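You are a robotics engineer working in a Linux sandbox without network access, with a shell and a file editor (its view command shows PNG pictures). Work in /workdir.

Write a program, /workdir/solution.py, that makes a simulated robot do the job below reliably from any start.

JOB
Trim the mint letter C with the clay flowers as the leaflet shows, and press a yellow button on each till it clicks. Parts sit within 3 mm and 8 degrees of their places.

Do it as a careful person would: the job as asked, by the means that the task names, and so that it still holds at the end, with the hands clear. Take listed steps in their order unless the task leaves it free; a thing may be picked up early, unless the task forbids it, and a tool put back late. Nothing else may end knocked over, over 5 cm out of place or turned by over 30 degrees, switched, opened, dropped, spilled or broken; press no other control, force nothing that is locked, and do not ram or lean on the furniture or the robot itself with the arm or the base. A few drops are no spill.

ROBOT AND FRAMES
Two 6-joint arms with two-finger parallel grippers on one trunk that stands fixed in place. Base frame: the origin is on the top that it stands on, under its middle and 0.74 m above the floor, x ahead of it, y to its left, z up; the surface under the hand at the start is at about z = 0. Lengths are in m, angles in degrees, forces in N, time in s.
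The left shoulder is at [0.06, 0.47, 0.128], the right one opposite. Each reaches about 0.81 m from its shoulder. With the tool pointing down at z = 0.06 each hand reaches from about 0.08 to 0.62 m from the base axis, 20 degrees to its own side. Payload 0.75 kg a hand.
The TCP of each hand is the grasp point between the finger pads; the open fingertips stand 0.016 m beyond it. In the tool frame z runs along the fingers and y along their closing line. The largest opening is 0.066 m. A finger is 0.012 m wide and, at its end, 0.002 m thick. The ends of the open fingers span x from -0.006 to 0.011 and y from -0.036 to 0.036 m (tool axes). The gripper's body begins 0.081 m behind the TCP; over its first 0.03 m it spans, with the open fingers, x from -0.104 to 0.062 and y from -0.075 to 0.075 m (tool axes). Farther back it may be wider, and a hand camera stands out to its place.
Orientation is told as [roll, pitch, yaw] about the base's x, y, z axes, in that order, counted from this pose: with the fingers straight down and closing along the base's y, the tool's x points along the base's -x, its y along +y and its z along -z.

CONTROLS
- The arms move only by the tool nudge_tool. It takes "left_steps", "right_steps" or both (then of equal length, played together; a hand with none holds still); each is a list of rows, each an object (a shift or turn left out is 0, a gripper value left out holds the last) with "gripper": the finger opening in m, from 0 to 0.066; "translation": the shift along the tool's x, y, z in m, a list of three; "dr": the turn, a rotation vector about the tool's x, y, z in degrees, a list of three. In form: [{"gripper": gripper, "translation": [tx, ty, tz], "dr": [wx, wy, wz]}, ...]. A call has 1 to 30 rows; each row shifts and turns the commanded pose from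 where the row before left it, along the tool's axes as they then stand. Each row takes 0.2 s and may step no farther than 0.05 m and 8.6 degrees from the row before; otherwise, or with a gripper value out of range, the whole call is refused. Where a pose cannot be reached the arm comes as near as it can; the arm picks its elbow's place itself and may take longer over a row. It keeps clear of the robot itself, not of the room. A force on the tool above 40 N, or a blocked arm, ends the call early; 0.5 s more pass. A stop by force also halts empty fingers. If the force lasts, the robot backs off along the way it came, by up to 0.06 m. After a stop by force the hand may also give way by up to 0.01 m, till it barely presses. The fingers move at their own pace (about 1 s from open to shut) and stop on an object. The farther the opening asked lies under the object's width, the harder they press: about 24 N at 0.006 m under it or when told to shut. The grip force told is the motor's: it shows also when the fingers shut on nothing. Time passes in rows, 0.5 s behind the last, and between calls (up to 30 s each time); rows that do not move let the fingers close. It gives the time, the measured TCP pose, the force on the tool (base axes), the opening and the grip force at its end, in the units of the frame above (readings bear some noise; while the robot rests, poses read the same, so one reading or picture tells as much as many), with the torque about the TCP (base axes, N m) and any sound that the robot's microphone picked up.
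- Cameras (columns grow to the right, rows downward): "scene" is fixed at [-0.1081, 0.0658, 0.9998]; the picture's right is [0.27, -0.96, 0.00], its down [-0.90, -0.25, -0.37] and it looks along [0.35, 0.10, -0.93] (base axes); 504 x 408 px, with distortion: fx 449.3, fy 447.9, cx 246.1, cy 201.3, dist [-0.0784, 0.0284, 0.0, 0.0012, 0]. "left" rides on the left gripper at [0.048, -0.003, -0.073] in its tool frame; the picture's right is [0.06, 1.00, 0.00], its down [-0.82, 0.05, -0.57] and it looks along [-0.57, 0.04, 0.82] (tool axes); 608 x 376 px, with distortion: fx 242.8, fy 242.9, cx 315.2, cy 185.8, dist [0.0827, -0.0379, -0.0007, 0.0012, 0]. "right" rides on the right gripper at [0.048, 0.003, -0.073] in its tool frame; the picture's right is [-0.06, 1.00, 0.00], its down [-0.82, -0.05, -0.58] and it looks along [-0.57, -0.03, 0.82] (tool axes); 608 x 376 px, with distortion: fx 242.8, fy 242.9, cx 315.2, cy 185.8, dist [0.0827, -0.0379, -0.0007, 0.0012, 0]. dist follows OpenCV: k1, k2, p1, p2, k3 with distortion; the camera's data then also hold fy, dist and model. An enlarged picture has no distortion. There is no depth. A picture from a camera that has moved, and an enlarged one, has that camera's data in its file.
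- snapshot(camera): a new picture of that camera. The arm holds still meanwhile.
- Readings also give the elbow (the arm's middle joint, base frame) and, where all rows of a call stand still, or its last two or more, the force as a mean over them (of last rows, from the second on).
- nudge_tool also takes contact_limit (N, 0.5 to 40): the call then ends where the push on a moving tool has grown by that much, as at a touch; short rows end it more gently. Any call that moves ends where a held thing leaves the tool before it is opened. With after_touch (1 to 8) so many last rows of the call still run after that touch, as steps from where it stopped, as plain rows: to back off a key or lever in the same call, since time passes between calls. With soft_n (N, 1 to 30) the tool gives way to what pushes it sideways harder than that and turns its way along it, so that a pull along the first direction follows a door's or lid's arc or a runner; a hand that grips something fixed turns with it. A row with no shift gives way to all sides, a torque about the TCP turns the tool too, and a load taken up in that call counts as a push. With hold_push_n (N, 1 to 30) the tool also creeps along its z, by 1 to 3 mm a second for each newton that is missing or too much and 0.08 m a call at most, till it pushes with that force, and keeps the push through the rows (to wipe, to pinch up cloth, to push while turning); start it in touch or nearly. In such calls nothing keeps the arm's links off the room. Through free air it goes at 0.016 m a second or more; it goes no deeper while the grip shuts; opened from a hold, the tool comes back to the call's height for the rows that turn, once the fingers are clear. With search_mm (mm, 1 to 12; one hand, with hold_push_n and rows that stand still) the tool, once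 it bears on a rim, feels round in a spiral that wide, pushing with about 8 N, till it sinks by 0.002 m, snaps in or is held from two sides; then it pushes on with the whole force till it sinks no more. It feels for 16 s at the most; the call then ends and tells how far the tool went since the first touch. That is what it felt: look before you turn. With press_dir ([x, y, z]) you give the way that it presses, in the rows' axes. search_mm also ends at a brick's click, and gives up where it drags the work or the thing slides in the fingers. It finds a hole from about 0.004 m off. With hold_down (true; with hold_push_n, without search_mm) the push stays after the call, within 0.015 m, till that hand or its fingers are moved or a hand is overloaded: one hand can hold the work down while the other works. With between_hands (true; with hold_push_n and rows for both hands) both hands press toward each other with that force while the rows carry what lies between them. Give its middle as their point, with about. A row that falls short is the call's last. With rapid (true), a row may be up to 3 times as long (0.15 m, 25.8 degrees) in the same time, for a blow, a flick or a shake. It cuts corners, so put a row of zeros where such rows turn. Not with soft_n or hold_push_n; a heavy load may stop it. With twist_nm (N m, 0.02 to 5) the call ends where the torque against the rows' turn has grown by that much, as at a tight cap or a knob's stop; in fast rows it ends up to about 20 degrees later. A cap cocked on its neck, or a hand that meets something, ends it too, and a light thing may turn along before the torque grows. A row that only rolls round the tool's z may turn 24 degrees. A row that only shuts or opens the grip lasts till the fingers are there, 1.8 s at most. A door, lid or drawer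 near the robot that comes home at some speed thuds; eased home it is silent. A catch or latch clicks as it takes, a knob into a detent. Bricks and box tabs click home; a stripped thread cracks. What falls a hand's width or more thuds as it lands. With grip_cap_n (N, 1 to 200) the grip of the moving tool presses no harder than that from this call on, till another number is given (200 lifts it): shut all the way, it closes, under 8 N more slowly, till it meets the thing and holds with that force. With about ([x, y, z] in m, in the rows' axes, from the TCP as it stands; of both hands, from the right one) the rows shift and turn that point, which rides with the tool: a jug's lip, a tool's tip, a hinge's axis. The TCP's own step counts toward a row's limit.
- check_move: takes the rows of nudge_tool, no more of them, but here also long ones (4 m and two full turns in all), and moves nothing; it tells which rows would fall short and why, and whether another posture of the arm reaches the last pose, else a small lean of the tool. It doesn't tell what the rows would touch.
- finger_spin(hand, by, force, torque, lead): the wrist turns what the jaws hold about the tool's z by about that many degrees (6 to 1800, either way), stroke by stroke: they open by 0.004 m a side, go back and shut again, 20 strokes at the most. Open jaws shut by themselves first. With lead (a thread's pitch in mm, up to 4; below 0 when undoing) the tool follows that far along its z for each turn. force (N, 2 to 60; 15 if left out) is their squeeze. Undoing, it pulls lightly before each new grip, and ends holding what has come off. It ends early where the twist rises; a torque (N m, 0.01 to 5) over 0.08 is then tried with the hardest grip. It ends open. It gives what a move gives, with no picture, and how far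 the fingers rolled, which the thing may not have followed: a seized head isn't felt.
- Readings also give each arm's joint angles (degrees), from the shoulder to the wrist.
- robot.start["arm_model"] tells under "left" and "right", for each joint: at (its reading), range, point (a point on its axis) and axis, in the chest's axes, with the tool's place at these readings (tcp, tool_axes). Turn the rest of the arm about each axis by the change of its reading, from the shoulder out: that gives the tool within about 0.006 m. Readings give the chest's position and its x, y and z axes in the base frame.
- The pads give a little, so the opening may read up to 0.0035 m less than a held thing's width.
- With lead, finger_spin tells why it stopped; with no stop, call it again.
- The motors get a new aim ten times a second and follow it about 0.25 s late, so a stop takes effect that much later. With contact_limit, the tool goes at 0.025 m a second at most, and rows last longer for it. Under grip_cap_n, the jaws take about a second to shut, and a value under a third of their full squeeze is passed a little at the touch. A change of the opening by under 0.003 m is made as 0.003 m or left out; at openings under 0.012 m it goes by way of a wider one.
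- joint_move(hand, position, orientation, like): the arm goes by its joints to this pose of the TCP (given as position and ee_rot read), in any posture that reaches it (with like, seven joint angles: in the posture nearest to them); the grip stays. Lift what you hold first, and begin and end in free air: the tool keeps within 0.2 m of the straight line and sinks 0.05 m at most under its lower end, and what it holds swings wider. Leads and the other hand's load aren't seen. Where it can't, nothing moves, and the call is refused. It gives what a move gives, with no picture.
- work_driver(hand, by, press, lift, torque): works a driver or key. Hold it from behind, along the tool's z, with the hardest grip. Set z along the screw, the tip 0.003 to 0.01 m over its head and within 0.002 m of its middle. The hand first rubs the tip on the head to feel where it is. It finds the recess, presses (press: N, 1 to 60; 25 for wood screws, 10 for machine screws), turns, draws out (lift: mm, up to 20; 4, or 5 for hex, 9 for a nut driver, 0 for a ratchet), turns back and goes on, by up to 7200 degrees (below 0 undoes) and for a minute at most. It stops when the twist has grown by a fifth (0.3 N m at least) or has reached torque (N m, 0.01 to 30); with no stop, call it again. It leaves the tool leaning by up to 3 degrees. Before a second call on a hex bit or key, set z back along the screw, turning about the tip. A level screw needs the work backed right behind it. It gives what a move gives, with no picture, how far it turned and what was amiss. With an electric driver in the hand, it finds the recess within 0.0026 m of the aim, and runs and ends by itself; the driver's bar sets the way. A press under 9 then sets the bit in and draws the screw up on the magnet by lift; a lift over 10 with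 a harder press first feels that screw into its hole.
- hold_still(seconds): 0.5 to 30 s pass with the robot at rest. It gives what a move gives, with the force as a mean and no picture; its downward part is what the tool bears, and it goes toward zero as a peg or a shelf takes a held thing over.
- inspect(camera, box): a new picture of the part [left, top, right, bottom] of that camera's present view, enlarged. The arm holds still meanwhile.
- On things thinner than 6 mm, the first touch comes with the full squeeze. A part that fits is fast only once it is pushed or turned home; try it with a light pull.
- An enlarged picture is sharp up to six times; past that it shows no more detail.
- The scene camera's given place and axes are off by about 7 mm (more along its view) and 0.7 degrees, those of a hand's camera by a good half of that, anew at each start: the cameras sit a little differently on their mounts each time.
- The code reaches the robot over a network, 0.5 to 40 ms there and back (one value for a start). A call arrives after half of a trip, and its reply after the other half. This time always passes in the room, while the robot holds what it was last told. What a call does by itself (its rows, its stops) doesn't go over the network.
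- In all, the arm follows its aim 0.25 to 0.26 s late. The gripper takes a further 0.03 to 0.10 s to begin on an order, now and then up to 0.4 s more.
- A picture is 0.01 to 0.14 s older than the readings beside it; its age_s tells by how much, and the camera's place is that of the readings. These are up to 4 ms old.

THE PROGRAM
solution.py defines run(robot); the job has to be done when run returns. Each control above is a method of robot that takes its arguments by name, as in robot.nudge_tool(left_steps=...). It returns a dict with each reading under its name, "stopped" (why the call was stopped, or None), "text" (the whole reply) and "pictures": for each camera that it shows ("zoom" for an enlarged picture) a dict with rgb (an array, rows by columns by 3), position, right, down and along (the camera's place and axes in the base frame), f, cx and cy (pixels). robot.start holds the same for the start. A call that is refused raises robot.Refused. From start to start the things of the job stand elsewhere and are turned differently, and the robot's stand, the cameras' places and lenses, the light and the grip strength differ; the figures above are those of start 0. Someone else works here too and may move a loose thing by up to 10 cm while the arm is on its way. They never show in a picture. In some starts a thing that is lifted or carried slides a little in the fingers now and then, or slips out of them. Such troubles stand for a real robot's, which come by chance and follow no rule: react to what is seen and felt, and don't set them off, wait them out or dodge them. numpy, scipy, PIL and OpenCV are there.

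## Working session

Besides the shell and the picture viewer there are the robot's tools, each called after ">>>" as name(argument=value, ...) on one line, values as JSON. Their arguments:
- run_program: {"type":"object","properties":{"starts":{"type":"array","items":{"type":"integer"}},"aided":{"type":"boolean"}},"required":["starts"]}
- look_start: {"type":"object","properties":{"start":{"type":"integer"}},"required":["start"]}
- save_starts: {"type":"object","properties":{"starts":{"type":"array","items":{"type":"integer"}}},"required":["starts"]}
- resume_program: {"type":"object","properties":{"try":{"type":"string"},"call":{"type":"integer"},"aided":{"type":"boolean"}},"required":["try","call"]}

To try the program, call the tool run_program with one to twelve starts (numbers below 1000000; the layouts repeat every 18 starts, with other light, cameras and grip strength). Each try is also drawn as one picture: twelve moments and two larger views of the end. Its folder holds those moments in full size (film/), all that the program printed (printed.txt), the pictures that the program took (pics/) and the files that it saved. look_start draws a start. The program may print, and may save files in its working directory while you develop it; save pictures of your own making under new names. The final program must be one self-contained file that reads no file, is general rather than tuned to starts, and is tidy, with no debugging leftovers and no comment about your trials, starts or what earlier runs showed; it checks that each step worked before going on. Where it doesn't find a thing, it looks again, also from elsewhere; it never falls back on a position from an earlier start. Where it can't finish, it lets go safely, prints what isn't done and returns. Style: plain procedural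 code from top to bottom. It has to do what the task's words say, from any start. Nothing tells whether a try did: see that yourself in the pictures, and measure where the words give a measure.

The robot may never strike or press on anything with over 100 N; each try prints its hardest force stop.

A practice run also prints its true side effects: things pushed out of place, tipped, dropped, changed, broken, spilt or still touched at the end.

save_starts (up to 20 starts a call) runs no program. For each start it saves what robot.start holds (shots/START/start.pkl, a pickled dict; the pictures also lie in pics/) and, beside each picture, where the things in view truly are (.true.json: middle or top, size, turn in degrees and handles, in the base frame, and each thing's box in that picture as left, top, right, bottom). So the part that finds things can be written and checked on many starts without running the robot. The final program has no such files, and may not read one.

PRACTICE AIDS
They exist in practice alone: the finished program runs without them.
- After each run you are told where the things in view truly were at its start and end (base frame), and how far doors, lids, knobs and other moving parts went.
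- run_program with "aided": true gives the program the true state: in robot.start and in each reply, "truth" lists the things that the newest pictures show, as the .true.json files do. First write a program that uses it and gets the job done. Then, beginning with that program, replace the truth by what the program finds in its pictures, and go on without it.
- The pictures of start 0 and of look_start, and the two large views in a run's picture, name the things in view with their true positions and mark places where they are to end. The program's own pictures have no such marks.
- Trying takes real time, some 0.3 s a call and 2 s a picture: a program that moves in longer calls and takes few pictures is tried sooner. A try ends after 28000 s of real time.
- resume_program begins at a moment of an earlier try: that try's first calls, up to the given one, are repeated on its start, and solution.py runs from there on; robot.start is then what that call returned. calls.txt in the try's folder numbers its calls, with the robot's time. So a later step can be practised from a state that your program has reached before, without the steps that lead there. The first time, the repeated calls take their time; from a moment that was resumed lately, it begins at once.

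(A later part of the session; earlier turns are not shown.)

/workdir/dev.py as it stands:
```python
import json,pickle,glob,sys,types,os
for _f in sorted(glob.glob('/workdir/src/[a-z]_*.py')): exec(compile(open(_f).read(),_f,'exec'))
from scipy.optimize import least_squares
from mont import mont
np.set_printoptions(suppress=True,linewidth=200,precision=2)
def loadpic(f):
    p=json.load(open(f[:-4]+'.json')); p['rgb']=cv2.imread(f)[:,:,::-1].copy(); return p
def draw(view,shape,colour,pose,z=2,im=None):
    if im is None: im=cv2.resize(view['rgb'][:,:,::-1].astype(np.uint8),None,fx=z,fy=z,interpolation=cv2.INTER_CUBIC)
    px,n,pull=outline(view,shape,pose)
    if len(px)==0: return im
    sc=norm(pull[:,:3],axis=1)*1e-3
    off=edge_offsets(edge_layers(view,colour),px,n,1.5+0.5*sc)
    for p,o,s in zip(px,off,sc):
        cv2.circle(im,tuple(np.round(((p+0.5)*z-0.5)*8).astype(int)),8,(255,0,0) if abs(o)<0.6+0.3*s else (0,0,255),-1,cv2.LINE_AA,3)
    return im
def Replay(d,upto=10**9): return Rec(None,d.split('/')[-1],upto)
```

>>> run_program(starts=[907,912,913,914,915,916,917,918,919,920,921,922], aided=false)

```text
start 907: the program ran to its end; ended at 722 s after 563 calls; force stops 0; side effects: none; picture: runs/028_start907/film.png
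truly, at the start (base frame, m): pegged cee letter middle [0.3, -0.041, 0.024], turned -90.0 degrees; large clay flower middle [0.27, -0.197, 0.005], turned -173.0 degrees; small clay flower middle [0.403, -0.202, 0.005], turned -114.0 degrees; large clay flower middle [0.389, 0.291, 0.005], turned -162.0 degrees; small clay flower middle [0.277, -0.341, 0.005], turned -129.0 degrees; large clay flower middle [0.118, -0.138, 0.005], turned 135.0 degrees; small clay flower middle [0.229, 0.082, 0.005], turned 43.0 degrees; flower button middle [0.459, -0.03, 0.007], turned -147.0 degrees; flower button middle [0.106, 0.19, 0.007], turned -120.0 degrees; flower button middle [0.257, 0.136, 0.007], turned 75.0 degrees; flower button middle [0.097, 0.043, 0.007], turned 40.0 degrees; flower button middle [0.302, -0.43, 0.007], turned -31.0 degrees; flower button middle [0.323, -0.27, 0.007], turned -127.0 degrees; leaflet middle [0.589, -0.118, 0.133], turned -91.0 degrees
truly, at the end (base frame, m): pegged cee letter middle [0.298, -0.038, 0.024], turned -91.0 degrees; large clay flower middle [0.351, -0.083, 0.036], turned 59.0 degrees; small clay flower middle [0.368, -0.034, 0.036], turned -91.0 degrees; large clay flower middle [0.327, 0.002, 0.036], turned -61.0 degrees; small clay flower middle [0.272, 0.004, 0.036], turned -2.0 degrees; large clay flower middle [0.229, -0.03, 0.036], turned -121.0 degrees; small clay flower middle [0.245, -0.081, 0.036], turned 179.0 degrees; flower button middle [0.368, -0.034, 0.047], turned 167.0 degrees; flower button middle [0.272, 0.004, 0.047], turned 89.0 degrees; flower button middle [0.327, 0.002, 0.047], turned 158.0 degrees; flower button middle [0.229, -0.031, 0.047], turned 126.0 degrees; flower button middle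 [0.351, -0.084, 0.047], turned -98.0 degrees; flower button middle [0.244, -0.082, 0.047], turned 58.0 degrees
Mishap: the small white flower was lost from sight

start 912: the program ran to its end; ended at 771 s after 641 calls; force stops 0; side effects: none; picture: runs/028_start912/film.png
truly, at the start (base frame, m): pegged cee letter middle [0.309, -0.029, 0.024], turned 15.0 degrees; large clay flower middle [0.273, -0.248, 0.005], turned 6.0 degrees; small clay flower middle [0.159, 0.255, 0.005], turned 4.0 degrees; large clay flower middle [0.305, 0.311, 0.005], turned 136.0 degrees; small clay flower middle [0.292, -0.316, 0.005], turned 110.0 degrees; large clay flower middle [0.148, -0.157, 0.005], turned -67.0 degrees; small clay flower middle [0.407, 0.233, 0.005], turned -165.0 degrees; flower button middle [0.338, 0.121, 0.007], turned 140.0 degrees; flower button middle [0.126, 0.066, 0.007], turned -72.0 degrees; flower button middle [0.238, 0.122, 0.007], turned 46.0 degrees; flower button middle [0.44, 0.022, 0.007], turned 141.0 degrees; flower button middle [0.408, -0.219, 0.007], turned -127.0 degrees; flower button middle [0.053, -0.151, 0.007], turned 67.0 degrees; leaflet middle [0.583, 0.027, 0.133], turned -92.0 degrees
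truly, at the end (base frame, m): pegged cee letter middle [0.31, -0.029, 0.024], turned 15.0 degrees; large clay flower middle [0.339, 0.035, 0.036], turned -13.0 degrees; small clay flower middle [0.287, 0.036, 0.036], turned 165.0 degrees; large clay flower middle [0.264, -0.013, 0.036], turned -45.0 degrees; small clay flower middle [0.277, -0.066, 0.036], turned -75.0 degrees; large clay flower middle [0.322, -0.097, 0.036], turned 134.0 degrees; small clay flower middle [0.366, -0.069, 0.036], turned 164.0 degrees; flower button middle [0.34, 0.034, 0.047], turned 170.0 degrees; flower button middle [0.263, -0.012, 0.047], turned 18.0 degrees; flower button middle [0.287, 0.037, 0.047], turned -157.0 degrees; flower button middle [0.277, -0.066, 0.047], turned 98.0 degrees; flower button middle [0.322, -0.097, 0.047], turned -130.0 degrees; flower button middle [0.367, -0.069, 0.047], turned -31.0 degrees

start 913: the program ran to its end; ended at 753 s after 569 calls; force stops 0; side effects: none; picture: runs/028_start913/film.png
truly, at the start (base frame, m): pegged cee letter middle [0.283, -0.072, 0.024], turned -115.0 degrees; large clay flower middle [0.131, -0.273, 0.005], turned -151.0 degrees; small clay flower middle [0.356, 0.32, 0.005], turned -116.0 degrees; large clay flower middle [0.109, 0.163, 0.005], turned 152.0 degrees; small clay flower middle [0.285, -0.28, 0.005], turned 94.0 degrees; large clay flower middle [0.475, 0.001, 0.005], turned -151.0 degrees; small clay flower middle [0.238, 0.15, 0.005], turned 160.0 degrees; flower button middle [0.493, 0.173, 0.007], turned 20.0 degrees; flower button middle [0.574, 0.204, 0.007], turned 43.0 degrees; flower button middle [0.355, 0.119, 0.007], turned 65.0 degrees; flower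 button middle [0.506, -0.232, 0.007], turned -88.0 degrees; flower button middle [0.614, -0.304, 0.007], turned 106.0 degrees; flower button middle [0.489, -0.14, 0.007], turned -87.0 degrees; leaflet middle [0.642, -0.044, 0.133], turned -91.0 degrees
truly, at the end (base frame, m): pegged cee letter middle [0.278, -0.068, 0.024], turned -115.0 degrees; large clay flower middle [0.308, -0.132, 0.036], turned 65.0 degrees; small clay flower middle [0.343, -0.092, 0.036], turned 125.0 degrees; large clay flower middle [0.32, -0.043, 0.036], turned -85.0 degrees; small clay flower middle [0.271, -0.02, 0.036], turned 125.0 degrees; large clay flower middle [0.218, -0.034, 0.036], turned -54.0 degrees; small clay flower middle [0.211, -0.087, 0.036], turned -54.0 degrees; flower button middle [0.218, -0.034, 0.047], turned -22.0 degrees; flower button middle [0.27, -0.02, 0.047], turned 8.0 degrees; flower button middle [0.321, -0.043, 0.047], turned 100.0 degrees; flower button middle [0.344, -0.092, 0.047], turned 32.0 degrees; flower button middle [0.308, -0.132, 0.047], turned 171.0 degrees; flower button middle [0.211, -0.087, 0.047], turned -123.0 degrees

start 914: the program ran to its end; ended at 805 s after 620 calls; force stops 0; side effects: none; picture: runs/028_start914/film.png
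truly, at the start (base frame, m): pegged cee letter middle [0.233, 0.039, 0.024], turned -100.0 degrees; large clay flower middle [0.246, -0.133, 0.005], turned -10.0 degrees; small clay flower middle [0.319, 0.202, 0.005], turned -173.0 degrees; large clay flower middle [0.338, 0.293, 0.005], turned -128.0 degrees; small clay flower middle [0.465, -0.207, 0.005], turned -73.0 degrees; large clay flower middle [0.244, -0.225, 0.005], turned -125.0 degrees; small clay flower middle [0.435, 0.082, 0.005], turned -74.0 degrees; flower button middle [0.227, 0.35, 0.007], turned -84.0 degrees; flower button middle [0.213, 0.249, 0.007], turned 3.0 degrees; flower button middle [0.122, 0.19, 0.007], turned -81.0 degrees; flower button middle [0.379, 0.013, 0.007], turned 166.0 degrees; flower button middle [0.136, -0.097, 0.007], turned -66.0 degrees; flower button middle [0.312, -0.339, 0.007], turned -175.0 degrees; leaflet middle [0.599, 0.051, 0.133], turned -89.0 degrees
truly, at the end (base frame, m): pegged cee letter middle [0.23, 0.039, 0.024], turned -101.0 degrees; large clay flower middle [0.274, -0.015, 0.036], turned -100.0 degrees; small clay flower middle [0.299, 0.031, 0.036], turned -161.0 degrees; large clay flower middle [0.265, 0.073, 0.036], turned -70.0 degrees; small clay flower middle [0.21, 0.084, 0.036], turned 20.0 degrees; large clay flower middle [0.164, 0.057, 0.036], turned -101.0 degrees; small clay flower middle [0.17, 0.004, 0.036], turned 140.0 degrees; flower button middle [0.21, 0.084, 0.047], turned 88.0 degrees; flower button middle [0.265, 0.074, 0.047], turned 88.0 degrees; flower button middle [0.163, 0.057, 0.047], turned 125.0 degrees; flower button middle [0.299, 0.031, 0.047], turned -119.0 degrees; flower button middle [0.169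, 0.004, 0.047], turned -127.0 degrees; flower button middle [0.275, -0.015, 0.047], turned 124.0 degrees
Mishap: the right arm was stopped: stopped in row 13 (right hand): the held thing left the tool; the commanded pose is now the measured one

start 915: the program ran to its end; ended at 784 s after 622 calls; force stops 0; side effects: none; picture: runs/028_start915/film.png
truly, at the start (base frame, m): pegged cee letter middle [0.22, -0.075, 0.024], turned -70.0 degrees; large clay flower middle [0.248, -0.258, 0.005], turned -127.0 degrees; small clay flower middle [0.391, -0.038, 0.005], turned 137.0 degrees; large clay flower middle [0.35, 0.148, 0.005], turned -175.0 degrees; small clay flower middle [0.454, -0.33, 0.005], turned 13.0 degrees; large clay flower middle [0.216, 0.113, 0.005], turned 169.0 degrees; small clay flower middle [0.11, 0.115, 0.005], turned 145.0 degrees; flower button middle [0.33, 0.097, 0.007], turned -87.0 degrees; flower button middle [0.32, 0.213, 0.007], turned 88.0 degrees; flower button middle [0.154, 0.056, 0.007], turned 75.0 degrees; flower button middle [0.32, -0.205, 0.007], turned -86.0 degrees; flower button middle [0.069, -0.204, 0.007], turned -63.0 degrees; flower button middle [0.161, -0.215, 0.007], turned -47.0 degrees; leaflet middle [0.581, 0.042, 0.133], turned -92.0 degrees
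truly, at the end (base frame, m): pegged cee letter middle [0.215, -0.072, 0.024], turned -68.0 degrees; large clay flower middle [0.281, -0.094, 0.036], turned 171.0 degrees; small clay flower middle [0.277, -0.041, 0.036], turned 112.0 degrees; large clay flower middle [0.226, -0.024, 0.036], turned 21.0 degrees; small clay flower middle [0.175, -0.045, 0.036], turned 142.0 degrees; large clay flower middle [0.149, -0.093, 0.036], turned 141.0 degrees; small clay flower middle [0.182, -0.133, 0.036], turned 82.0 degrees; flower button middle [0.175, -0.044, 0.047], turned -9.0 degrees; flower button middle [0.226, -0.024, 0.047], turned -140.0 degrees; flower button middle [0.278, -0.042, 0.047], turned 0.0 degrees; flower button middle [0.149, -0.093, 0.047], turned 82.0 degrees; flower button middle [0.282, -0.094, 0.047], turned -178.0 degrees; flower button middle [0.182, -0.134, 0.047], turned 99.0 degrees
Mishap: the right arm was stopped: stopped in row 17 (right hand): the held thing left the tool; the commanded pose is now the measured one
Mishap: the letter is not where it was seen

start 916: the program ran to its end; ended at 771 s after 583 calls; force stops 0; side effects: none; picture: runs/028_start916/film.png
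truly, at the start (base frame, m): pegged cee letter middle [0.357, 0.055, 0.024], turned 107.0 degrees; large clay flower middle [0.325, -0.227, 0.005], turned 102.0 degrees; small clay flower middle [0.137, -0.105, 0.005], turned -91.0 degrees; large clay flower middle [0.255, 0.213, 0.005], turned -7.0 degrees; small clay flower middle [0.318, -0.082, 0.005], turned 67.0 degrees; large clay flower middle [0.008, -0.125, 0.005], turned 177.0 degrees; small clay flower middle [0.44, 0.294, 0.005], turned 34.0 degrees; flower button middle [0.173, 0.127, 0.007], turned -67.0 degrees; flower button middle [0.121, -0.053, 0.007], turned -170.0 degrees; flower button middle [0.334, 0.204, 0.007], turned 52.0 degrees; flower button middle [0.14, -0.152, 0.007], turned -21.0 degrees; flower button middle [0.22, -0.241, 0.007], turned 2.0 degrees; flower button middle [0.171, -0.282, 0.007], turned 61.0 degrees; leaflet middle [0.59, 0.02, 0.133], turned -90.0 degrees
truly, at the end (base frame, m): pegged cee letter middle [0.354, 0.054, 0.024], turned 109.0 degrees; large clay flower middle [0.289, 0.079, 0.036], turned 17.0 degrees; small clay flower middle [0.291, 0.027, 0.036], turned -162.0 degrees; large clay flower middle [0.341, 0.006, 0.036], turned -41.0 degrees; small clay flower middle [0.393, 0.025, 0.036], turned 46.0 degrees; large clay flower middle [0.421, 0.071, 0.036], turned -161.0 degrees; small clay flower middle [0.39, 0.113, 0.036], turned 19.0 degrees; flower button middle [0.289, 0.08, 0.047], turned 166.0 degrees; flower button middle [0.421, 0.071, 0.047], turned -84.0 degrees; flower button middle [0.39, 0.114, 0.047], turned -177.0 degrees; flower button middle [0.29, 0.027, 0.047], turned 135.0 degrees; flower button middle [0.393, 0.024, 0.047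], turned -158.0 degrees; flower button middle [0.341, 0.006, 0.047], turned -87.0 degrees

start 917: the program ran to its end; ended at 825 s after 635 calls; force stops 0; side effects: none; picture: runs/028_start917/film.png
truly, at the start (base frame, m): pegged cee letter middle [0.351, -0.089, 0.024], turned -100.0 degrees; large clay flower middle [0.379, -0.427, 0.005], turned 104.0 degrees; small clay flower middle [0.379, 0.163, 0.005], turned -12.0 degrees; large clay flower middle [0.065, 0.122, 0.005], turned -20.0 degrees; small clay flower middle [0.152, -0.105, 0.005], turned 118.0 degrees; large clay flower middle [0.308, -0.3, 0.005], turned -24.0 degrees; small clay flower middle [0.214, 0.242, 0.005], turned 79.0 degrees; flower button middle [0.181, 0.177, 0.007], turned 61.0 degrees; flower button middle [0.222, 0.056, 0.007], turned 118.0 degrees; flower button middle [0.092, -0.033, 0.007], turned -76.0 degrees; flower button middle [0.218, -0.231, 0.007], turned -70.0 degrees; flower button middle [0.232, -0.31, 0.007], turned 111.0 degrees; flower button middle [0.183, -0.208, 0.007], turned 9.0 degrees; leaflet middle [0.605, -0.138, 0.133], turned -92.0 degrees
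truly, at the end (base frame, m): pegged cee letter middle [0.348, -0.091, 0.024], turned -98.0 degrees; large clay flower middle [0.395, -0.142, 0.036], turned 50.0 degrees; small clay flower middle [0.417, -0.095, 0.036], turned -38.0 degrees; large clay flower middle [0.382, -0.054, 0.036], turned -37.0 degrees; small clay flower middle [0.327, -0.047, 0.036], turned 142.0 degrees; large clay flower middle [0.28, -0.076, 0.036], turned 82.0 degrees; small clay flower middle [0.289, -0.128, 0.036], turned -69.0 degrees; flower button middle [0.326, -0.047, 0.047], turned -140.0 degrees; flower button middle [0.381, -0.054, 0.047], turned 87.0 degrees; flower button middle [0.28, -0.076, 0.047], turned 107.0 degrees; flower button middle [0.289, -0.128, 0.047], turned 79.0 degrees; flower button middle [0.395, -0.143, 0.047], turned 0.0 degrees; flower button middle [0.418, -0.095, 0.047], turned 65.0 degrees
Mishap: the small purple flower was lost from sight

start 918: the program ran to its end; ended at 818 s after 642 calls; force stops 0; side effects: none; picture: runs/028_start918/film.png
truly, at the start (base frame, m): pegged cee letter middle [0.35, 0.059, 0.024], turned -90.0 degrees; large clay flower middle [0.285, -0.233, 0.005], turned 111.0 degrees; small clay flower middle [0.429, 0.267, 0.005], turned 32.0 degrees; large clay flower middle [0.182, 0.059, 0.005], turned -80.0 degrees; small clay flower middle [0.313, -0.133, 0.005], turned 3.0 degrees; large clay flower middle [0.079, -0.195, 0.005], turned -42.0 degrees; small clay flower middle [0.197, 0.373, 0.005], turned 74.0 degrees; flower button middle [0.294, -0.059, 0.007], turned 125.0 degrees; flower button middle [0.434, 0.391, 0.007], turned 96.0 degrees; flower button middle [0.486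, 0.036, 0.007], turned -67.0 degrees; flower button middle [0.408, -0.086, 0.007], turned 137.0 degrees; flower button middle [0.511, -0.199, 0.007], turned -127.0 degrees; flower button middle [0.341, 0.161, 0.007], turned -3.0 degrees; leaflet middle [0.619, 0.056, 0.133], turned -92.0 degrees
truly, at the end (base frame, m): pegged cee letter middle [0.351, 0.058, 0.024], turned -90.0 degrees; large clay flower middle [0.405, 0.014, 0.036], turned 121.0 degrees; small clay flower middle [0.42, 0.064, 0.036], turned 30.0 degrees; large clay flower middle [0.379, 0.099, 0.036], turned -1.0 degrees; small clay flower middle [0.324, 0.099, 0.036], turned 31.0 degrees; large clay flower middle [0.283, 0.064, 0.036], turned 150.0 degrees; small clay flower middle [0.298, 0.014, 0.036], turned -91.0 degrees; flower button middle [0.282, 0.064, 0.047], turned 36.0 degrees; flower button middle [0.324, 0.099, 0.047], turned -147.0 degrees; flower button middle [0.421, 0.064, 0.047], turned -128.0 degrees; flower button middle [0.405, 0.013, 0.047], turned 135.0 degrees; flower button middle [0.298, 0.014, 0.047], turned -145.0 degrees; flower button middle [0.379, 0.099, 0.047], turned -13.0 degrees
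Mishap: the yellow button was lost from sight

start 919: the program ran to its end; ended at 868 s after 611 calls; force stops 0; side effects: none; picture: runs/028_start919/film.png
truly, at the start (base frame, m): pegged cee letter middle [0.24, -0.087, 0.024], turned -97.0 degrees; large clay flower middle [-0.029, -0.291, 0.005], turned -152.0 degrees; small clay flower middle [0.275, 0.137, 0.005], turned -168.0 degrees; large clay flower middle [0.132, 0.288, 0.005], turned -94.0 degrees; small clay flower middle [0.096, -0.205, 0.005], turned -68.0 degrees; large clay flower middle [0.106, 0.053, 0.005], turned -170.0 degrees; small clay flower middle [0.245, 0.243, 0.005], turned -132.0 degrees; flower button middle [0.209, 0.028, 0.007], turned -98.0 degrees; flower button middle [0.095, -0.128, 0.007], turned 84.0 degrees; flower button middle [0.2, 0.081, 0.007], turned -41.0 degrees; flower button middle [0.051, -0.074, 0.007], turned 60.0 degrees; flower button middle [0.058, -0.275, 0.007], turned 83.0 degrees; leaflet middle [0.506, -0.064, 0.133], turned -90.0 degrees
truly, at the end (base frame, m): pegged cee letter middle [0.24, -0.086, 0.024], turned -97.0 degrees; large clay flower middle [-0.105, -0.267, 0.005], turned -150.0 degrees; small clay flower middle [0.275, 0.137, 0.005], turned -168.0 degrees; large clay flower middle [0.272, -0.049, 0.036], turned 51.0 degrees; small clay flower middle [0.096, -0.205, 0.005], turned -68.0 degrees; large clay flower middle [0.172, -0.072, 0.036], turned -128.0 degrees; small clay flower middle [0.245, 0.243, 0.005], turned -132.0 degrees; flower button middle [0.209, 0.028, 0.007], turned -98.0 degrees; flower button middle [-0.012, 0.076, 0.007], turned 93.0 degrees; flower button middle [0.095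, -0.128, 0.007], turned 84.0 degrees; flower button middle [0.2, 0.081, 0.007], turned -41.0 degrees; flower button middle [0.051, -0.074, 0.007], turned 60.0 degrees; flower button middle [0.058, -0.275, 0.007], turned 83.0 degrees
Mishap: the large white flower was lost from sight
Stopped: no large white flower was found
Not done: the large white flower on peg 1 from the letter's upper end.
Not done: the small purple flower on peg 6 from the letter's upper end.
Not done: the small white flower on peg 4 from the letter's upper end.
Not done: the small pink flower on peg 2 from the letter's upper end.
Not done: the yellow button on peg 1 from the letter's upper end.
Not done: the yellow button on peg 2 from the letter's upper end.
Not done: the yellow button on peg 3 from the letter's upper end.
Not done: the yellow button on peg 4 from the letter's upper end.
Not done: the yellow button on peg 5 from the letter's upper end.
Not done: the yellow button on peg 6 from the letter's upper end.

start 920: the program ran to its end; ended at 720 s after 549 calls; force stops 0; side effects: none; picture: runs/028_start920/film.png
truly, at the start (base frame, m): pegged cee letter middle [0.264, -0.025, 0.024], turned -91.0 degrees; large clay flower middle [0.184, -0.303, 0.005], turned -112.0 degrees; small clay flower middle [0.223, 0.093, 0.005], turned -73.0 degrees; large clay flower middle [0.111, 0.048, 0.005], turned 39.0 degrees; small clay flower middle [0.416, -0.201, 0.005], turned -55.0 degrees; large clay flower middle [0.17, -0.214, 0.005], turned -8.0 degrees; small clay flower middle [0.079, -0.071, 0.005], turned -152.0 degrees; flower button middle [0.122, 0.25, 0.007], turned 162.0 degrees; flower button middle [0.276, 0.208, 0.007], turned 61.0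 degrees; flower button middle [0.17, 0.152, 0.007], turned -110.0 degrees; flower button middle [0.108, -0.019, 0.007], turned -50.0 degrees; flower button middle [0.102, -0.274, 0.007], turned 154.0 degrees; flower button middle [0.111, -0.19, 0.007], turned -39.0 degrees; leaflet middle [0.559, 0.024, 0.133], turned -89.0 degrees
truly, at the end (base frame, m): pegged cee letter middle [0.262, -0.026, 0.024], turned -92.0 degrees; large clay flower middle [0.313, -0.072, 0.036], turned 150.0 degrees; small clay flower middle [0.331, -0.023, 0.036], turned -62.0 degrees; large clay flower middle [0.291, 0.014, 0.036], turned 58.0 degrees; small clay flower middle [0.236, 0.016, 0.036], turned 28.0 degrees; large clay flower middle [0.193, -0.019, 0.036], turned 29.0 degrees; small clay flower middle [0.207, -0.069, 0.036], turned 117.0 degrees; flower button middle [0.235, 0.016, 0.047], turned 12.0 degrees; flower button middle [0.291, 0.014, 0.047], turned -177.0 degrees; flower button middle [0.193, -0.018, 0.047], turned 123.0 degrees; flower button middle [0.331, -0.023, 0.047], turned -101.0 degrees; flower button middle [0.314, -0.072, 0.047], turned 26.0 degrees; flower button middle [0.207, -0.069, 0.047], turned 110.0 degrees

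start 921: the program ran to its end; ended at 708 s after 547 calls; force stops 0; side effects: none; picture: runs/028_start921/film.png
truly, at the start (base frame, m): pegged cee letter middle [0.311, -0.026, 0.024], turned -91.0 degrees; large clay flower middle [0.471, -0.159, 0.005], turned -23.0 degrees; small clay flower middle [0.121, -0.002, 0.005], turned 21.0 degrees; large clay flower middle [0.195, 0.101, 0.005], turned -4.0 degrees; small clay flower middle [0.437, -0.259, 0.005], turned -59.0 degrees; large clay flower middle [0.194, -0.304, 0.005], turned -134.0 degrees; small clay flower middle [0.347, 0.252, 0.005], turned -17.0 degrees; flower button middle [0.28, 0.083, 0.007], turned -96.0 degrees; flower button middle [0.402, 0.191, 0.007], turned -177.0 degrees; flower button middle [0.256, -0.139, 0.007], turned 71.0 degrees; flower button middle [0.203, -0.161, 0.007], turned -170.0 degrees; flower button middle [0.324, -0.305, 0.007], turned -98.0 degrees; flower button middle [0.291, -0.241, 0.007], turned -137.0 degrees; leaflet middle [0.613, 0.134, 0.133], turned -90.0 degrees
truly, at the end (base frame, m): pegged cee letter middle [0.308, -0.028, 0.024], turned -90.0 degrees; large clay flower middle [0.362, -0.073, 0.036], turned -1.0 degrees; small clay flower middle [0.378, -0.023, 0.036], turned -30.0 degrees; large clay flower middle [0.336, 0.012, 0.036], turned 29.0 degrees; small clay flower middle [0.281, 0.013, 0.036], turned 0.0 degrees; large clay flower middle [0.24, -0.022, 0.036], turned 0.0 degrees; small clay flower middle [0.255, -0.073, 0.036], turned -61.0 degrees; flower button middle [0.336, 0.012, 0.047], turned -81.0 degrees; flower button middle [0.281, 0.013, 0.047], turned 88.0 degrees; flower button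 middle [0.239, -0.023, 0.047], turned -30.0 degrees; flower button middle [0.378, -0.023, 0.047], turned 175.0 degrees; flower button middle [0.362, -0.074, 0.047], turned 122.0 degrees; flower button middle [0.255, -0.073, 0.047], turned 46.0 degrees

start 922: the program ran to its end; ended at 727 s after 571 calls; force stops 0; side effects: none; picture: runs/028_start922/film.png
truly, at the start (base frame, m): pegged cee letter middle [0.316, -0.067, 0.024], turned -160.0 degrees; large clay flower middle [0.338, -0.352, 0.005], turned -86.0 degrees; small clay flower middle [0.376, 0.235, 0.005], turned 52.0 degrees; large clay flower middle [0.245, 0.203, 0.005], turned 122.0 degrees; small clay flower middle [0.309, -0.231, 0.005], turned -87.0 degrees; large clay flower middle [0.214, -0.339, 0.005], turned -111.0 degrees; small clay flower middle [0.175, 0.007, 0.005], turned -50.0 degrees; flower button middle [0.432, 0.247, 0.007], turned -20.0 degrees; flower button middle [0.146, 0.056, 0.007], turned -11.0 degrees; flower button middle [0.353, 0.089, 0.007], turned 41.0 degrees; flower button middle [0.217, 0.087, 0.007], turned 84.0 degrees; flower button middle [0.163, -0.213, 0.007], turned 77.0 degrees; flower button middle [0.29, -0.278, 0.007], turned -117.0 degrees; leaflet middle [0.583, -0.102, 0.133], turned -85.0 degrees
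truly, at the end (base frame, m): pegged cee letter middle [0.316, -0.067, 0.024], turned -161.0 degrees; large clay flower middle [0.292, -0.132, 0.036], turned 169.0 degrees; small clay flower middle [0.344, -0.131, 0.036], turned -41.0 degrees; large clay flower middle [0.364, -0.081, 0.036], turned 109.0 degrees; small clay flower middle [0.345, -0.027, 0.036], turned -71.0 degrees; large clay flower middle [0.299, 0.0, 0.036], turned -161.0 degrees; small clay flower middle [0.257, -0.031, 0.036], turned -41.0 degrees; flower button middle [0.299, 0.0, 0.047], turned 45.0 degrees; flower button middle [0.364, -0.08, 0.047], turned -99.0 degrees; flower button middle [0.256, -0.031, 0.047], turned 102.0 degrees; flower button middle [0.346, -0.028, 0.047], turned 150.0 degrees; flower button middle [0.344, -0.131, 0.047], turned -50.0 degrees; flower button middle [0.291, -0.133, 0.047], turned 111.0 degrees
```

View /workdir/runs/028_start919/film.png

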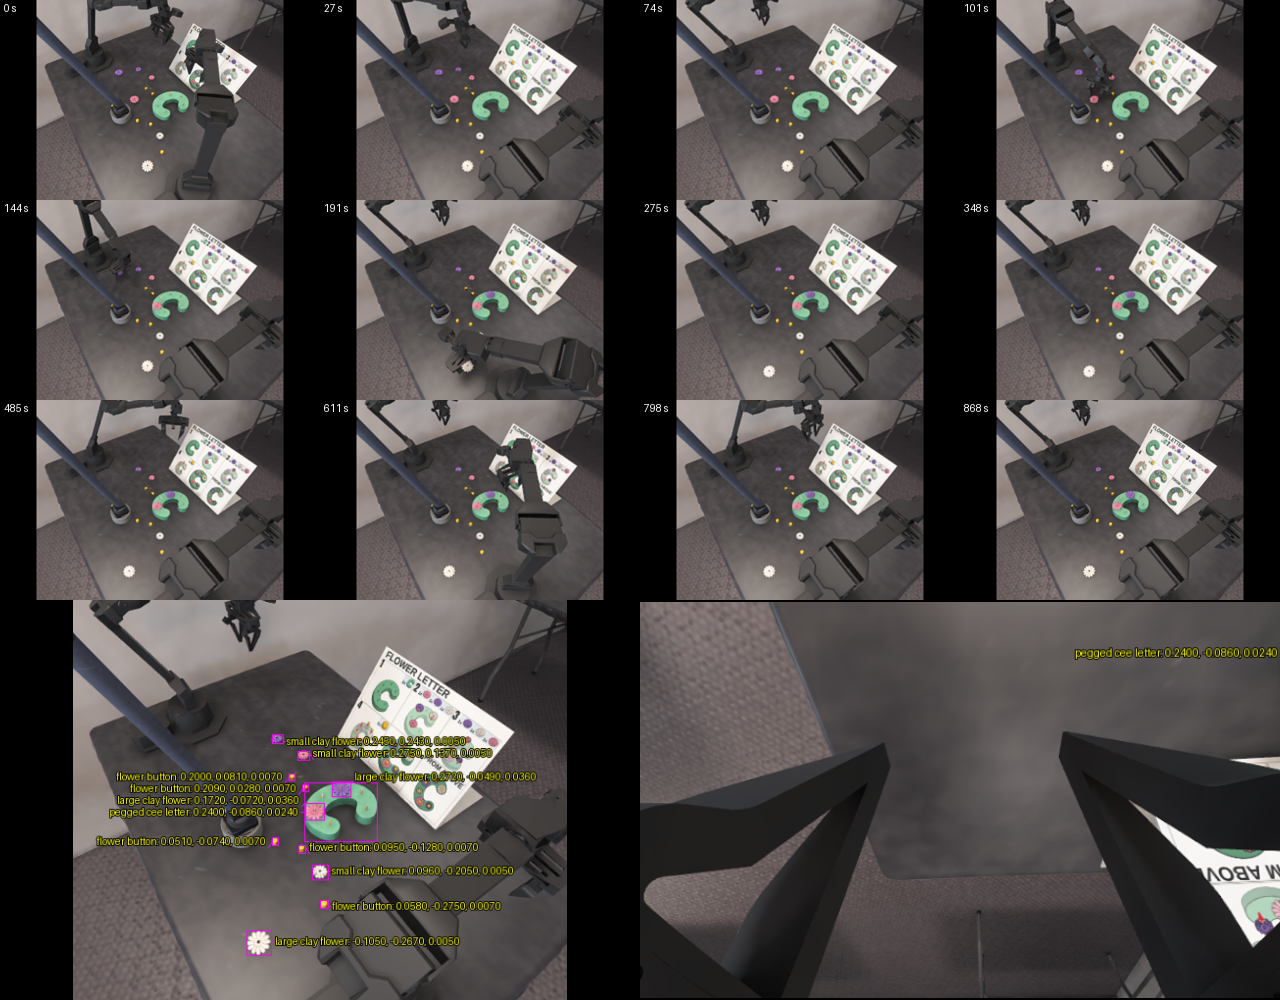

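```bash
cd /workdir && python3 - <<'E'
import pickle,glob,json
import numpy as np
s=pickle.load(open(sorted(glob.glob('shots/*/start.pkl'))[0],'rb'))
for h in ('left','right'): print(h,s['arm_model'][h]['range'],s['arm_model'][h]['at'], s['arm_model'][h]['point'][:2])
E
python3 summ.py 028_start919 028_start914 028_start915; grep -h REJECT runs/028_*/dbg.txt | head -30; grep -c REJECT runs/028_*/dbg.txt; cat lg.sh pic.py; ls shots | tr '\n' ' '
```

```text
left [[-175.0, 175.0], [-104.0, 70.0], [0.0, 0.0], [2.0, 178.0], [-175.0, 175.0], [-105.0, 126.0], [-175.0, 175.0]] [37.08, -4.38, 0.0, 73.06, -0.04, 111.84, 36.96] [[0.06, 0.47, -0.048], [0.06, 0.47, 0.0]]
right [[-175.0, 175.0], [-104.0, 70.0], [0.0, 0.0], [2.0, 178.0], [-175.0, 175.0], [-105.0, 126.0], [-175.0, 175.0]] [64.29, 47.96, 0.0, 15.64, 0.01, 117.15, 64.16] [[0.06, -0.47, -0.048], [0.06, -0.47, 0.0]]
== 028_start919
38 p4 lpi 101,54 l 24 |..G Mmmmmmm s
88 p2 lpu 129,288 l 24 |...G Mmmmm s
134 p0 lwh -40,-293 r 0 | <<143 the large white flower was lost from sight>>
157 p0 lwh 6,42^ l 32 |
== 028_start914
38 p4 lpi 249,-226 r -16 |..G Mmmmm s
82 p2 lpu 333,292 l 0 |...G Mmm s
129 p0 lwh 250,-134 r 16 |..G Mmmmm s
177 p5 spu 434,80 l -16 |.....G Mm s
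219 p3 swh 470,-205 r -24 |..G <<236 the right arm was stopped: stopped in row 13 (right hand): the held th>>
250 p3 swh 231,10 l -8 | RIGHT(4 [233 10 -5] left 0)..G down
272 p3 swh 220,-70 l -16 |...G Mm s
310 p1 spi 316,202 l -8 |..G Mmm s s s s s s s
370 p3 bye 224,347 l 0 |..G Mmmmmm F8! s
414 p2 bye 211,245 l 0 |..G Mm F8! s
445 p4 bye 121,186 l 0 |..G Mmmmmm F8! s
488 p1 bye 384,13 l -16 |...G Mmm F8! s
524 p5 bye 140,-102 r 8 |
528 p5 bye 74,-84 r 16 |..G Mmmmmmmmm F8! s
584 p0 bye 319,-340 r 16 |....G Mm F8! s
== 028_start915
38 p4 lpi 216,114 l -24 |...G Mmmmmm s
87 p2 lpu 352,147 l 16 |..G Mmm s
126 p0 lwh 248,-261 r 0 |..G Mmmmmm s
174 p5 spu 110,115 r -16 |....G <<194 the right arm was stopped: stopped in row 17 (right hand): the held th>>
205 p5 spu 224,-88 r 24 |....G <<228 the letter is not where it was seen>> Mmmm s
273 p3 swh 459,-334 r 0 |..G Mmm s
319 p1 spi 393,-41 r -16 |..Gh Mm s s s s s s s
373 p2 bye 319,213 l 16 |...G Mmmm F8! s
413 p3 bye 330,96 l 16 |...G Mmmm F8 F12! s
454 p1 bye 156,57 r -16 |.....G Mmmmmmm F8! s
508 p4 bye 326,-203 r 0 |...G Mm F8! s
541 p0 bye 70,-209 r 0 |...G Mmmmm F8! s
586 p5 bye 167,-213 r 0 |..G Mmm F8! s
29 REJECT letter 0.61 76 10.1334 18
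228 REJECT letter 0.75 49 1.0035 13
232 REJECT letter 0.79 74 2.3192 18
232 REJECT letter 0.79 74 2.3189 18
236 REJECT letter 0.76 68 4.9787 16
236 REJECT letter 0.62 58 12.8008 17
242 REJECT letter 0.79 64 6.5687 18
242 REJECT letter 0.78 63 6.5858 18
runs/028_start907/dbg.txt:0
runs/028_start912/dbg.txt:0
runs/028_start913/dbg.txt:0
runs/028_start914/dbg.txt:0
runs/028_start915/dbg.txt:8
runs/028_start916/dbg.txt:0
runs/028_start917/dbg.txt:0
runs/028_start918/dbg.txt:0
runs/028_start919/dbg.txt:0
runs/028_start920/dbg.txt:0
runs/028_start921/dbg.txt:0
runs/028_start922/dbg.txt:0
#!/bin/bash
# lg.sh RUN from to [extra grep -v pattern]
awk -v a=$2 -v b=$3 '$1>=a && $1<=b' /workdir/runs/$1/dbg.txt | grep -v "fit .* 0.0 0 0.0" | grep -v -E "${4:-^$}" | sed -E 's/ +/ /g; s/\[ /[/g' | cut -c1-120; echo
import sys,pickle,glob,os,cv2
exec(open('/workdir/dev.py').read())
d=sys.argv[1]; log=load_log('runs/'+d); ims=[]
for a in sys.argv[4:]:
    lo,hi=(a.split('-')*2)[:2]
    for n in range(int(lo),int(hi)+1):
        for c,p in (log[n][2].get('pictures') or {}).items():
            i=cv2.imread(p['file']); cv2.putText(i,f'{n} {c}',(4,20),0,0.7,(0,255,255),2); ims.append(i)
mont(ims,'v/a.png',int(sys.argv[2]),float(sys.argv[3]))
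0 1 10 11 12 13 14 15 16 17 2 3 4 5 6 7 8 9 
```

```bash
cd /workdir && python3 - <<'E'
import json,glob,numpy as np
for s in range(18):
    P={}
    for f in glob.glob(f'shots/{s}/pics/*.true.json'):
        t=json.load(open(f))
        t=t if isinstance(t,list) else t.get('things',t)
        for o in t:
            m=o.get('middle') or o.get('top'); P[tuple(np.round(m,3))]=o.get('name')
    a=np.array([k for k,v in P.items() if 'leaflet' not in v])
    L=[k for k,v in P.items() if 'letter' in v]
    print(s,len(a),'letter',[float(x) for x in L[0][:2]] if L else None,'xmin',a[a[:,0].argmin(),:2],'xmax',a[a[:,0].argmax(),:2],'y',a[:,1].min(),a[:,1].max())
E
ls runs/028_start919 | head -20; ./lg.sh 028_start919 134 175 "short"
```

```text
calls.txt
dbg.txt
film
film.png
log.pkl
notes.pkl
pics
printed.txt
solution.py
134 sits (2, 'large', 'purple') 1.0 96 [-0.26 -0.44 -0.42] [-0.17 -0.24 -1.33]
134 PLAN (0, 'large', 'white') [-40. -293. 0.] right 0.0 None
139 study large [(1.08, 0, 4), (1.08, 0, 4), (1.08, 0, 4)]
139 round [('large', 'white', [-34.0, -287.0, 0.0], False)]
140 fit large 1.0 96 8.5
140 room 0.0337
143 MISHAP the large white flower was lost from sight
147 round [('button', 'yellow', [53.0, -276.0, 0.0], None)]
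149 round []
152 round [('button', 'yellow', [91.0, -126.0, 0.0], None)]
155 study large [(0.67, 23, 50), (0.67, 24, 52)]
157 round [('large', 'white', [6.0, 42.0, 49.0], True), ('button', 'yellow', [92.0, -126.0, 0.0], None), ('button', 'yel
157 PLAN (0, 'large', 'white') [6. 42. 49.] left 32.0 None
163 study large []
164 round [(None, 'white', [46.0, -13.0, 0.0], None), ('button', 'yellow', [-19.0, 75.0, 0.0], None)]
167 fit letter 1.0 21 1.3
167 fit large 0.93 39 5.8
171 round [('small', 'pink', [272.0, 133.0, 0.0], None), ('small', 'purple', [244.0, 240.0, 0.0], None), ('button', 'yel
173 fit letter 1.0 38 3.6
173 fit large 0.77 58 3.5
174 study large []
Traceback (most recent call last):
  File "<stdin>", line 8, in <module>
TypeError: unsupported operand type(s) for *: 'NoneType' and 'float'
```

```bash
cd /workdir && ./lg.sh 028_start915 222 250 "short|steer"; python3 pic.py 028_start915 3 0.7 226-246
```

```text
222 held 1.0 77 [0.23 0.03 0.09] [-0.36 -0.38 -0.15] 0 0.0322
227 held 0.97 75 [0.04 0.03 0.07] [-0.23 -0.23 -0.04] 1 0.0322
228 fit letter 0.75 49 18.6
228 REJECT letter 0.75 49 1.0035 13
228 fit large 0.7 38 3.6
228 MISHAP the letter is not where it was seen
232 fit letter 0.79 74 0.1
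232 REJECT letter 0.79 74 2.3192 18
232 fit large 0.11 11 2.9
232 fit letter 0.79 74 0.1
232 REJECT letter 0.79 74 2.3189 18
232 fit large 0.11 11 2.9
234 fit large 0.22 16 2.5
234 fit large 0.22 16 2.5
236 fit letter 0.76 68 0.1
236 REJECT letter 0.76 68 4.9787 16
236 fit large 0.42 15 15.3
236 fit large 0.05 2 4.3
236 fit letter 0.62 58 14.5
236 REJECT letter 0.62 58 12.8008 17
236 fit large 0.42 15 15.3
236 fit large 0.05 2 4.3
238 fit letter 0.34 27 2.6
238 fit large 0.08 5 0.0
238 fit letter 0.38 28 0.3
238 fit large 0.08 5 0.0
240 fit letter 0.25 22 308.9
240 fit large 0.24 22 52.4
240 fit large 0.09 4 0.0
240 fit large 0.08 2 0.2
240 fit letter 0.18 15 139.4
240 fit large 0.24 22 52.4
240 fit large 0.09 4 0.0
240 fit large 0.08 2 0.2
242 fit letter 0.79 64 1.7
242 REJECT letter 0.79 64 6.5687 18
242 fit large 0.16 3 0.0
242 fit large 0.16 14 2.0
242 fit large 0.62 10 34.8
242 fit letter 0.78 63 1.7
242 REJECT letter 0.78 63 6.5858 18
242 fit large 0.16 3 0.0
242 fit large 0.16 14 2.0
242 fit large 0.62 10 34.8
244 fit letter 0.3 29 10.7
244 fit large 0.05 5 1.8
244 fit large 0.35 6 1.4
244 fit letter 0.14 11 4.2
244 fit large 0.05 5 1.8
244 fit large 0.35 6 1.4
246 fit letter 0.0 0 896.8
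246 fit large 0.36 10 21.0
246 fit letter 0.31 11 9.3
246 fit large 0.36 10 21.0
249 held 0.99 76 [0.01 0.01 0.02] [-0.37 -0.03 -0.01] 1 0.0322
250 fit letter 0.65 41 5.2
250 fit large 0.55 29 13.7
250 offset [-1.94 -0.77 39.19] [1.05 0.3 -0.08]
250 miss 0 [-2.68 -4.31] 23.2
```

View /workdir/v/a.png

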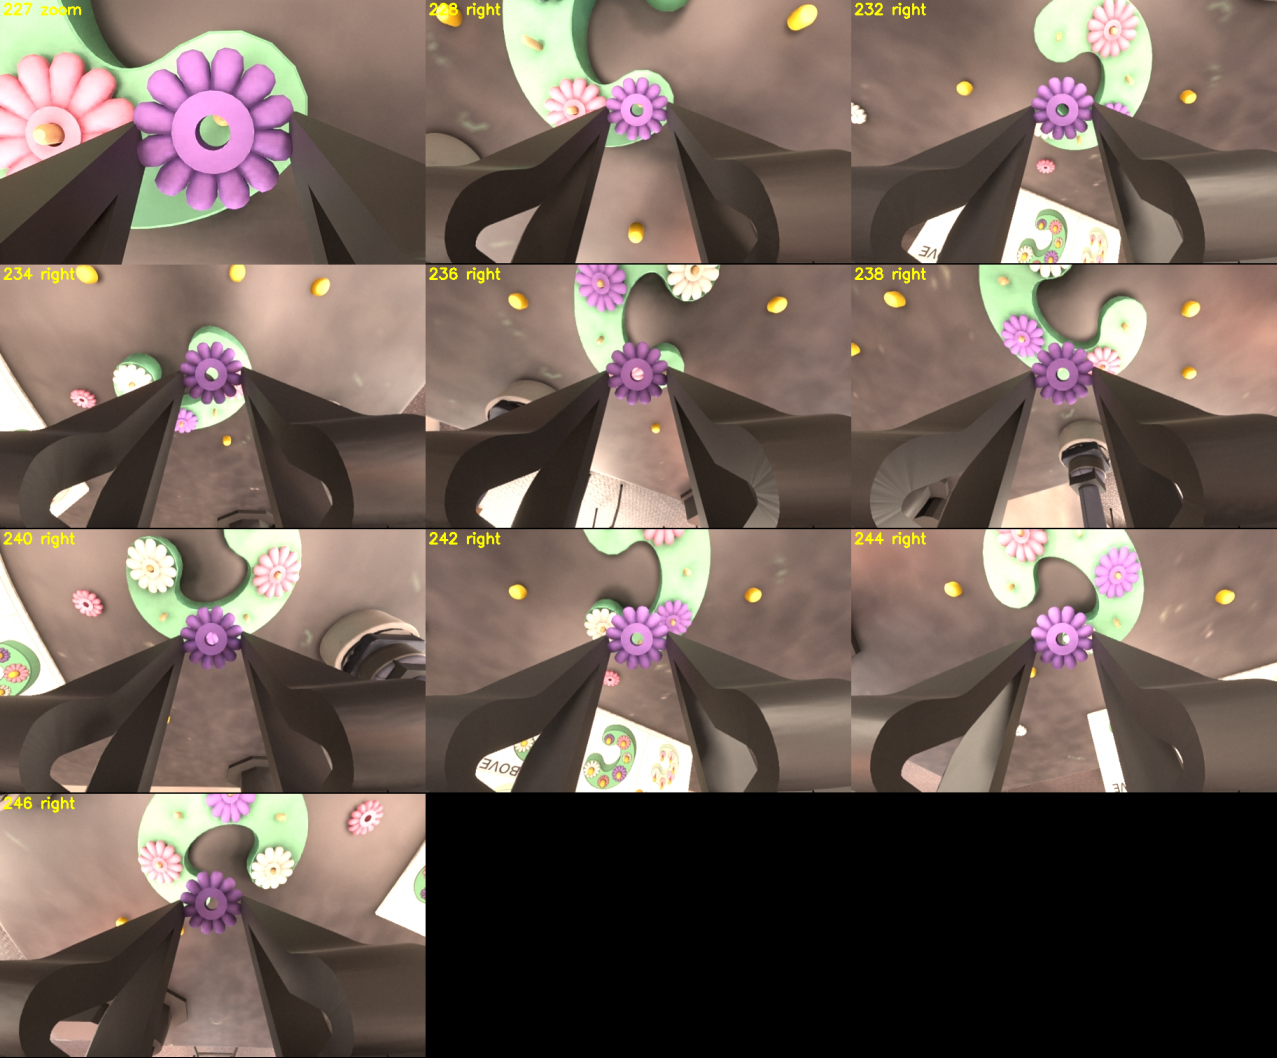

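```bash
cd /workdir && head -c 900 shots/1/pics/000_scene.true.json; echo; ./lg.sh 028_start915 0 60 "short|steer" | head -50; ./lg.sh 028_start915 186 222 "short|steer"; ./lg.sh 028_start915 250 275 "short|steer"
```

```text
{"time_s": 0.0, "things": [{"name": "pegged cee letter", "centre": [0.24, -0.087, 0.024], "size": [0.142, 0.196, 0.048], "yaw": -97.0, "tilt": 0, "foot_top_z": [0.0, 0.048], "box": [248, 99, 312, 182]}, {"name": "large clay flower", "centre": [-0.029, -0.291, 0.005], "size": [0.049, 0.049, 0.009], "yaw": -152.0, "tilt": 0, "foot_top_z": [0.0, 0.009], "box": [380, 218, 400, 239]}, {"name": "small clay flower", "centre": [0.275, 0.137, 0.005], "size": [0.034, 0.034, 0.009], "yaw": -168.0, "tilt": 0, "foot_top_z": [0.0, 0.009], "box": [177, 143, 191, 158]}, {"name": "large clay flower", "centre": [0.132, 0.288, 0.005], "size": [0.049, 0.049, 0.009], "yaw": -94.0, "tilt": 0, "foot_top_z": [0.0, 0.009], "box": [125, 212, 146, 234]}, {"name": "small clay flower", "centre": [0.096, -0.205, 0.005], "size": [0.034, 0.034, 0.009], "yaw": -68.0, "tilt": 0, "foot_top_z": [0.0, 0.009], "box": [333, 1
29 fit letter 0.61 76 1.9
29 REJECT letter 0.61 76 10.1334 18
29 fit letter 0.23 32 3.7
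29 fit letter 1.0 143 1.2
31 fit letter 1.0 162 5.7
33 fit letter 0.32 48 3.8
36 fit letter 0.98 164 3.1
38 fit letter 0.98 130 1.4
38 fit letter 0.98 105 3.3
38 fit letter 0.98 174 0.7
38 fit letter 1.0 56 2.9
38 fit letter 0.98 40 5.2
38 fit letter 0.19 13 27.9
38 fit letter 0.95 61 5.1
38 fit letter 1.0 143 0.6
38 fit letter 0.98 172 3.6
38 fit letter 0.15 27 2.0
38 fit letter 0.62 94 8.2
38 PLAN (4, 'large', 'pink') [216. 114. 0.] left -24.0 None
40 fit letter 0.91 148 4.4
41 study large [(0.9, 1, 1), (0.9, 1, 1), (0.9, 1, 1)]
41 round [('large', 'pink', [219.0, 114.0, 0.0], False)]
42 fit large 0.89 85 0.6
42 room 0.0321
45 fit large 0.94 90 1.2
47 fit large 0.95 91 0.8
47 pick [218.03 113.41 0.57] [2.43 1.32 -4.96] [0. -0.23 0.47]
49 fit large 0.99 95 0.5
49 pick [218.04 113.65 0.43] [-0.61 1.04 -1.12] [-0.67 -0.26 0.12]
51 fit large 0.98 94 0.4
51 pick [217.85 113.81 0.33] [-0.73 -0.31 -0.14] [-0.79 -0.35 0.1 ]
52 grip 0.0462 True
53 held 0.96 77 [-0.4 1.04 0.08] [0.35 -0.54 -0.11] 1 0.0462
57 held 0.99 78 [-0.05 0.06 -0.07] [0.33 0.31 0.17] 1 0.0462
58 fit letter 0.96 81 4.1
58 offset [2.73 1.83 37.6 ] [0.43 -0.58 0.55]
58 miss 0 [2.33 3.98] 21.6
60 held 0.98 78 [-0.04 0.1 -0.13] [0.38 0.38 0.2 ] 2 0.0462

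187 fit small 0.94 90 2.4
187 pick [117.16 114.31 -0.35] [0.16 1.29 1.55] [0.75 0. 0.18]
189 fit small 0.93 89 2.2
189 pick [117.14 114.1 -0.27] [-0.58 -0.4 0.2 ] [0.37 0.12 0.14]
190 grip 0.0322 True
191 held 1.0 75 [-0.28 0.29 0.44] [0.66 -1.87 -0.16] 6 0.0322
194 MISHAP the right arm was stopped: stopped in row 17 (right hand): the held thing left the tool; the commanded pose i
198 fit letter 0.59 42 0.7
198 fit large 0.53 51 2.7
198 fit letter 0.08 5 2.4
198 fit large 0.24 21 52.4
198 fit letter 0.46 31 1.0
198 fit large 0.24 21 52.4
199 study small []
201 round [(None, 'purple', [215.0, -95.0, 0.0], None), ('button', 'yellow', [70.0, -209.0, 0.0], None), ('button', 'yel
203 fit letter 0.85 92 4.6
203 fit large 0.96 92 5.1
203 fit large 0.67 64 8.6
204 study small [(1.08, 1, 1), (1.08, 1, 1), (1.08, 1, 1)]
205 round [('small', 'purple', [224.0, -88.0, 0.0], False), ('button', 'yellow', [168.0, -216.0, 0.0], None)]
205 PLAN (5, 'small', 'purple') [224. -88. 0.] right 24.0 None
207 fit letter 0.99 88 4.4
207 fit large 0.96 92 2.6
207 fit large 0.94 90 3.0
207 fit large 1.0 19 0.4
208 study small [(1.08, 1, 0), (1.08, 1, 0), (1.08, 1, 0)]
208 round [('small', 'purple', [223.0, -88.0, 0.0], False)]
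209 fit small 0.99 95 0.3
209 room -0.0046
212 fit small 1.0 96 0.4
214 fit small 1.0 96 0.4
214 pick [223.25 -88.42 0.36] [0.16 -1.13 -7.7 ] [-0.23 0.14 -0.34]
216 fit small 1.0 96 0.2
216 pick [223.33 -88.5 0.26] [-0.42 -0.45 -4.97] [0.06 -0.05 -0.18]
218 fit small 1.0 94 0.2
218 pick [223.28 -88.49 0.22] [-0.72 -1.08 -1.72] [0.26 -0.33 -0.2 ]
220 fit small 1.0 96 0.2
220 pick [223.23 -88.53 0.15] [-0.82 0.23 -0.79] [0.44 -0.42 -0.31]
221 grip 0.0322 True
222 held 1.0 77 [0.23 0.03 0.09] [-0.36 -0.38 -0.15] 0 0.0322

250 fit letter 0.65 41 5.2
250 fit large 0.55 29 13.7
250 offset [-1.94 -0.77 39.19] [1.05 0.3 -0.08]
250 miss 0 [-2.68 -4.31] 23.2
252 held 0.97 75 [0.02 0.01 -0.03] [-0.3 -0.3 0.01] 1 0.0322
253 fit letter 0.95 62 3.5
253 fit large 0.66 39 9.5
253 offset [-0.78 -1.33 23.04] [0.43 0.21 -0.16]
253 miss 1 [-1.1 -2.86] 7.0
255 held 1.0 77 [0.01 0.02 -0.01] [-0.14 -0.09 0.01] 0 0.0322
256 fit letter 0.99 67 1.4
256 fit large 0.67 37 12.6
256 offset [-0.18 -0.44 20.14] [-0.12 -0. -0.2 ]
256 miss 2 [-0.4 -1.46] 4.1
258 held 1.0 77 [0.01 0.01 -0.01] [-0.15 -0.05 0.01] 0 0.0322
259 fit letter 0.97 66 2.1
259 fit large 0.71 37 12.8
259 offset [0.42 1.23 21.81] [0.09 -0.19 -0.25]
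259 miss 3 [0.14 -0.08] 5.8
261 held 1.0 77 [-0. 0.02 0.04] [0.06 -0.15 0.01] 0 0.0322
262 fit letter 0.86 56 2.6
262 fit large 0.64 38 6.7
262 offset [-0.55 -0.81 11.48] [-2.07 0.07 0.41]
264 held 1.0 77 [-0.01 0.02 0.05] [-0. -0.17 -0. ] 0 0.0322
265 fit letter 0.84 52 1.6
265 fit large 0.69 41 15.8
265 offset [-0.46 -0.59 6.15] [-2.91 0.27 0.4 ]
267 held 0.95 73 [-0.01 0.03 0.05] [0.16 -0.21 0.02] 0 0.0322
268 fit letter 0.77 48 0.8
268 fit large 0.56 33 7.4
268 offset [-0.54 -0.19 0.75] [-4. 0.33 0.33]
272 fit letter 0.94 72 2.8
272 fit large 0.73 47 4.5
272 fit small 1.0 96 6.6
273 sits (5, 'small', 'purple') 0.99 95 [-0.24 -0.45 -0.92] [-0.95 0.11 0.46]
273 PLAN (3, 'small', 'white') [459. -334. 0.] right 0.0 None
```

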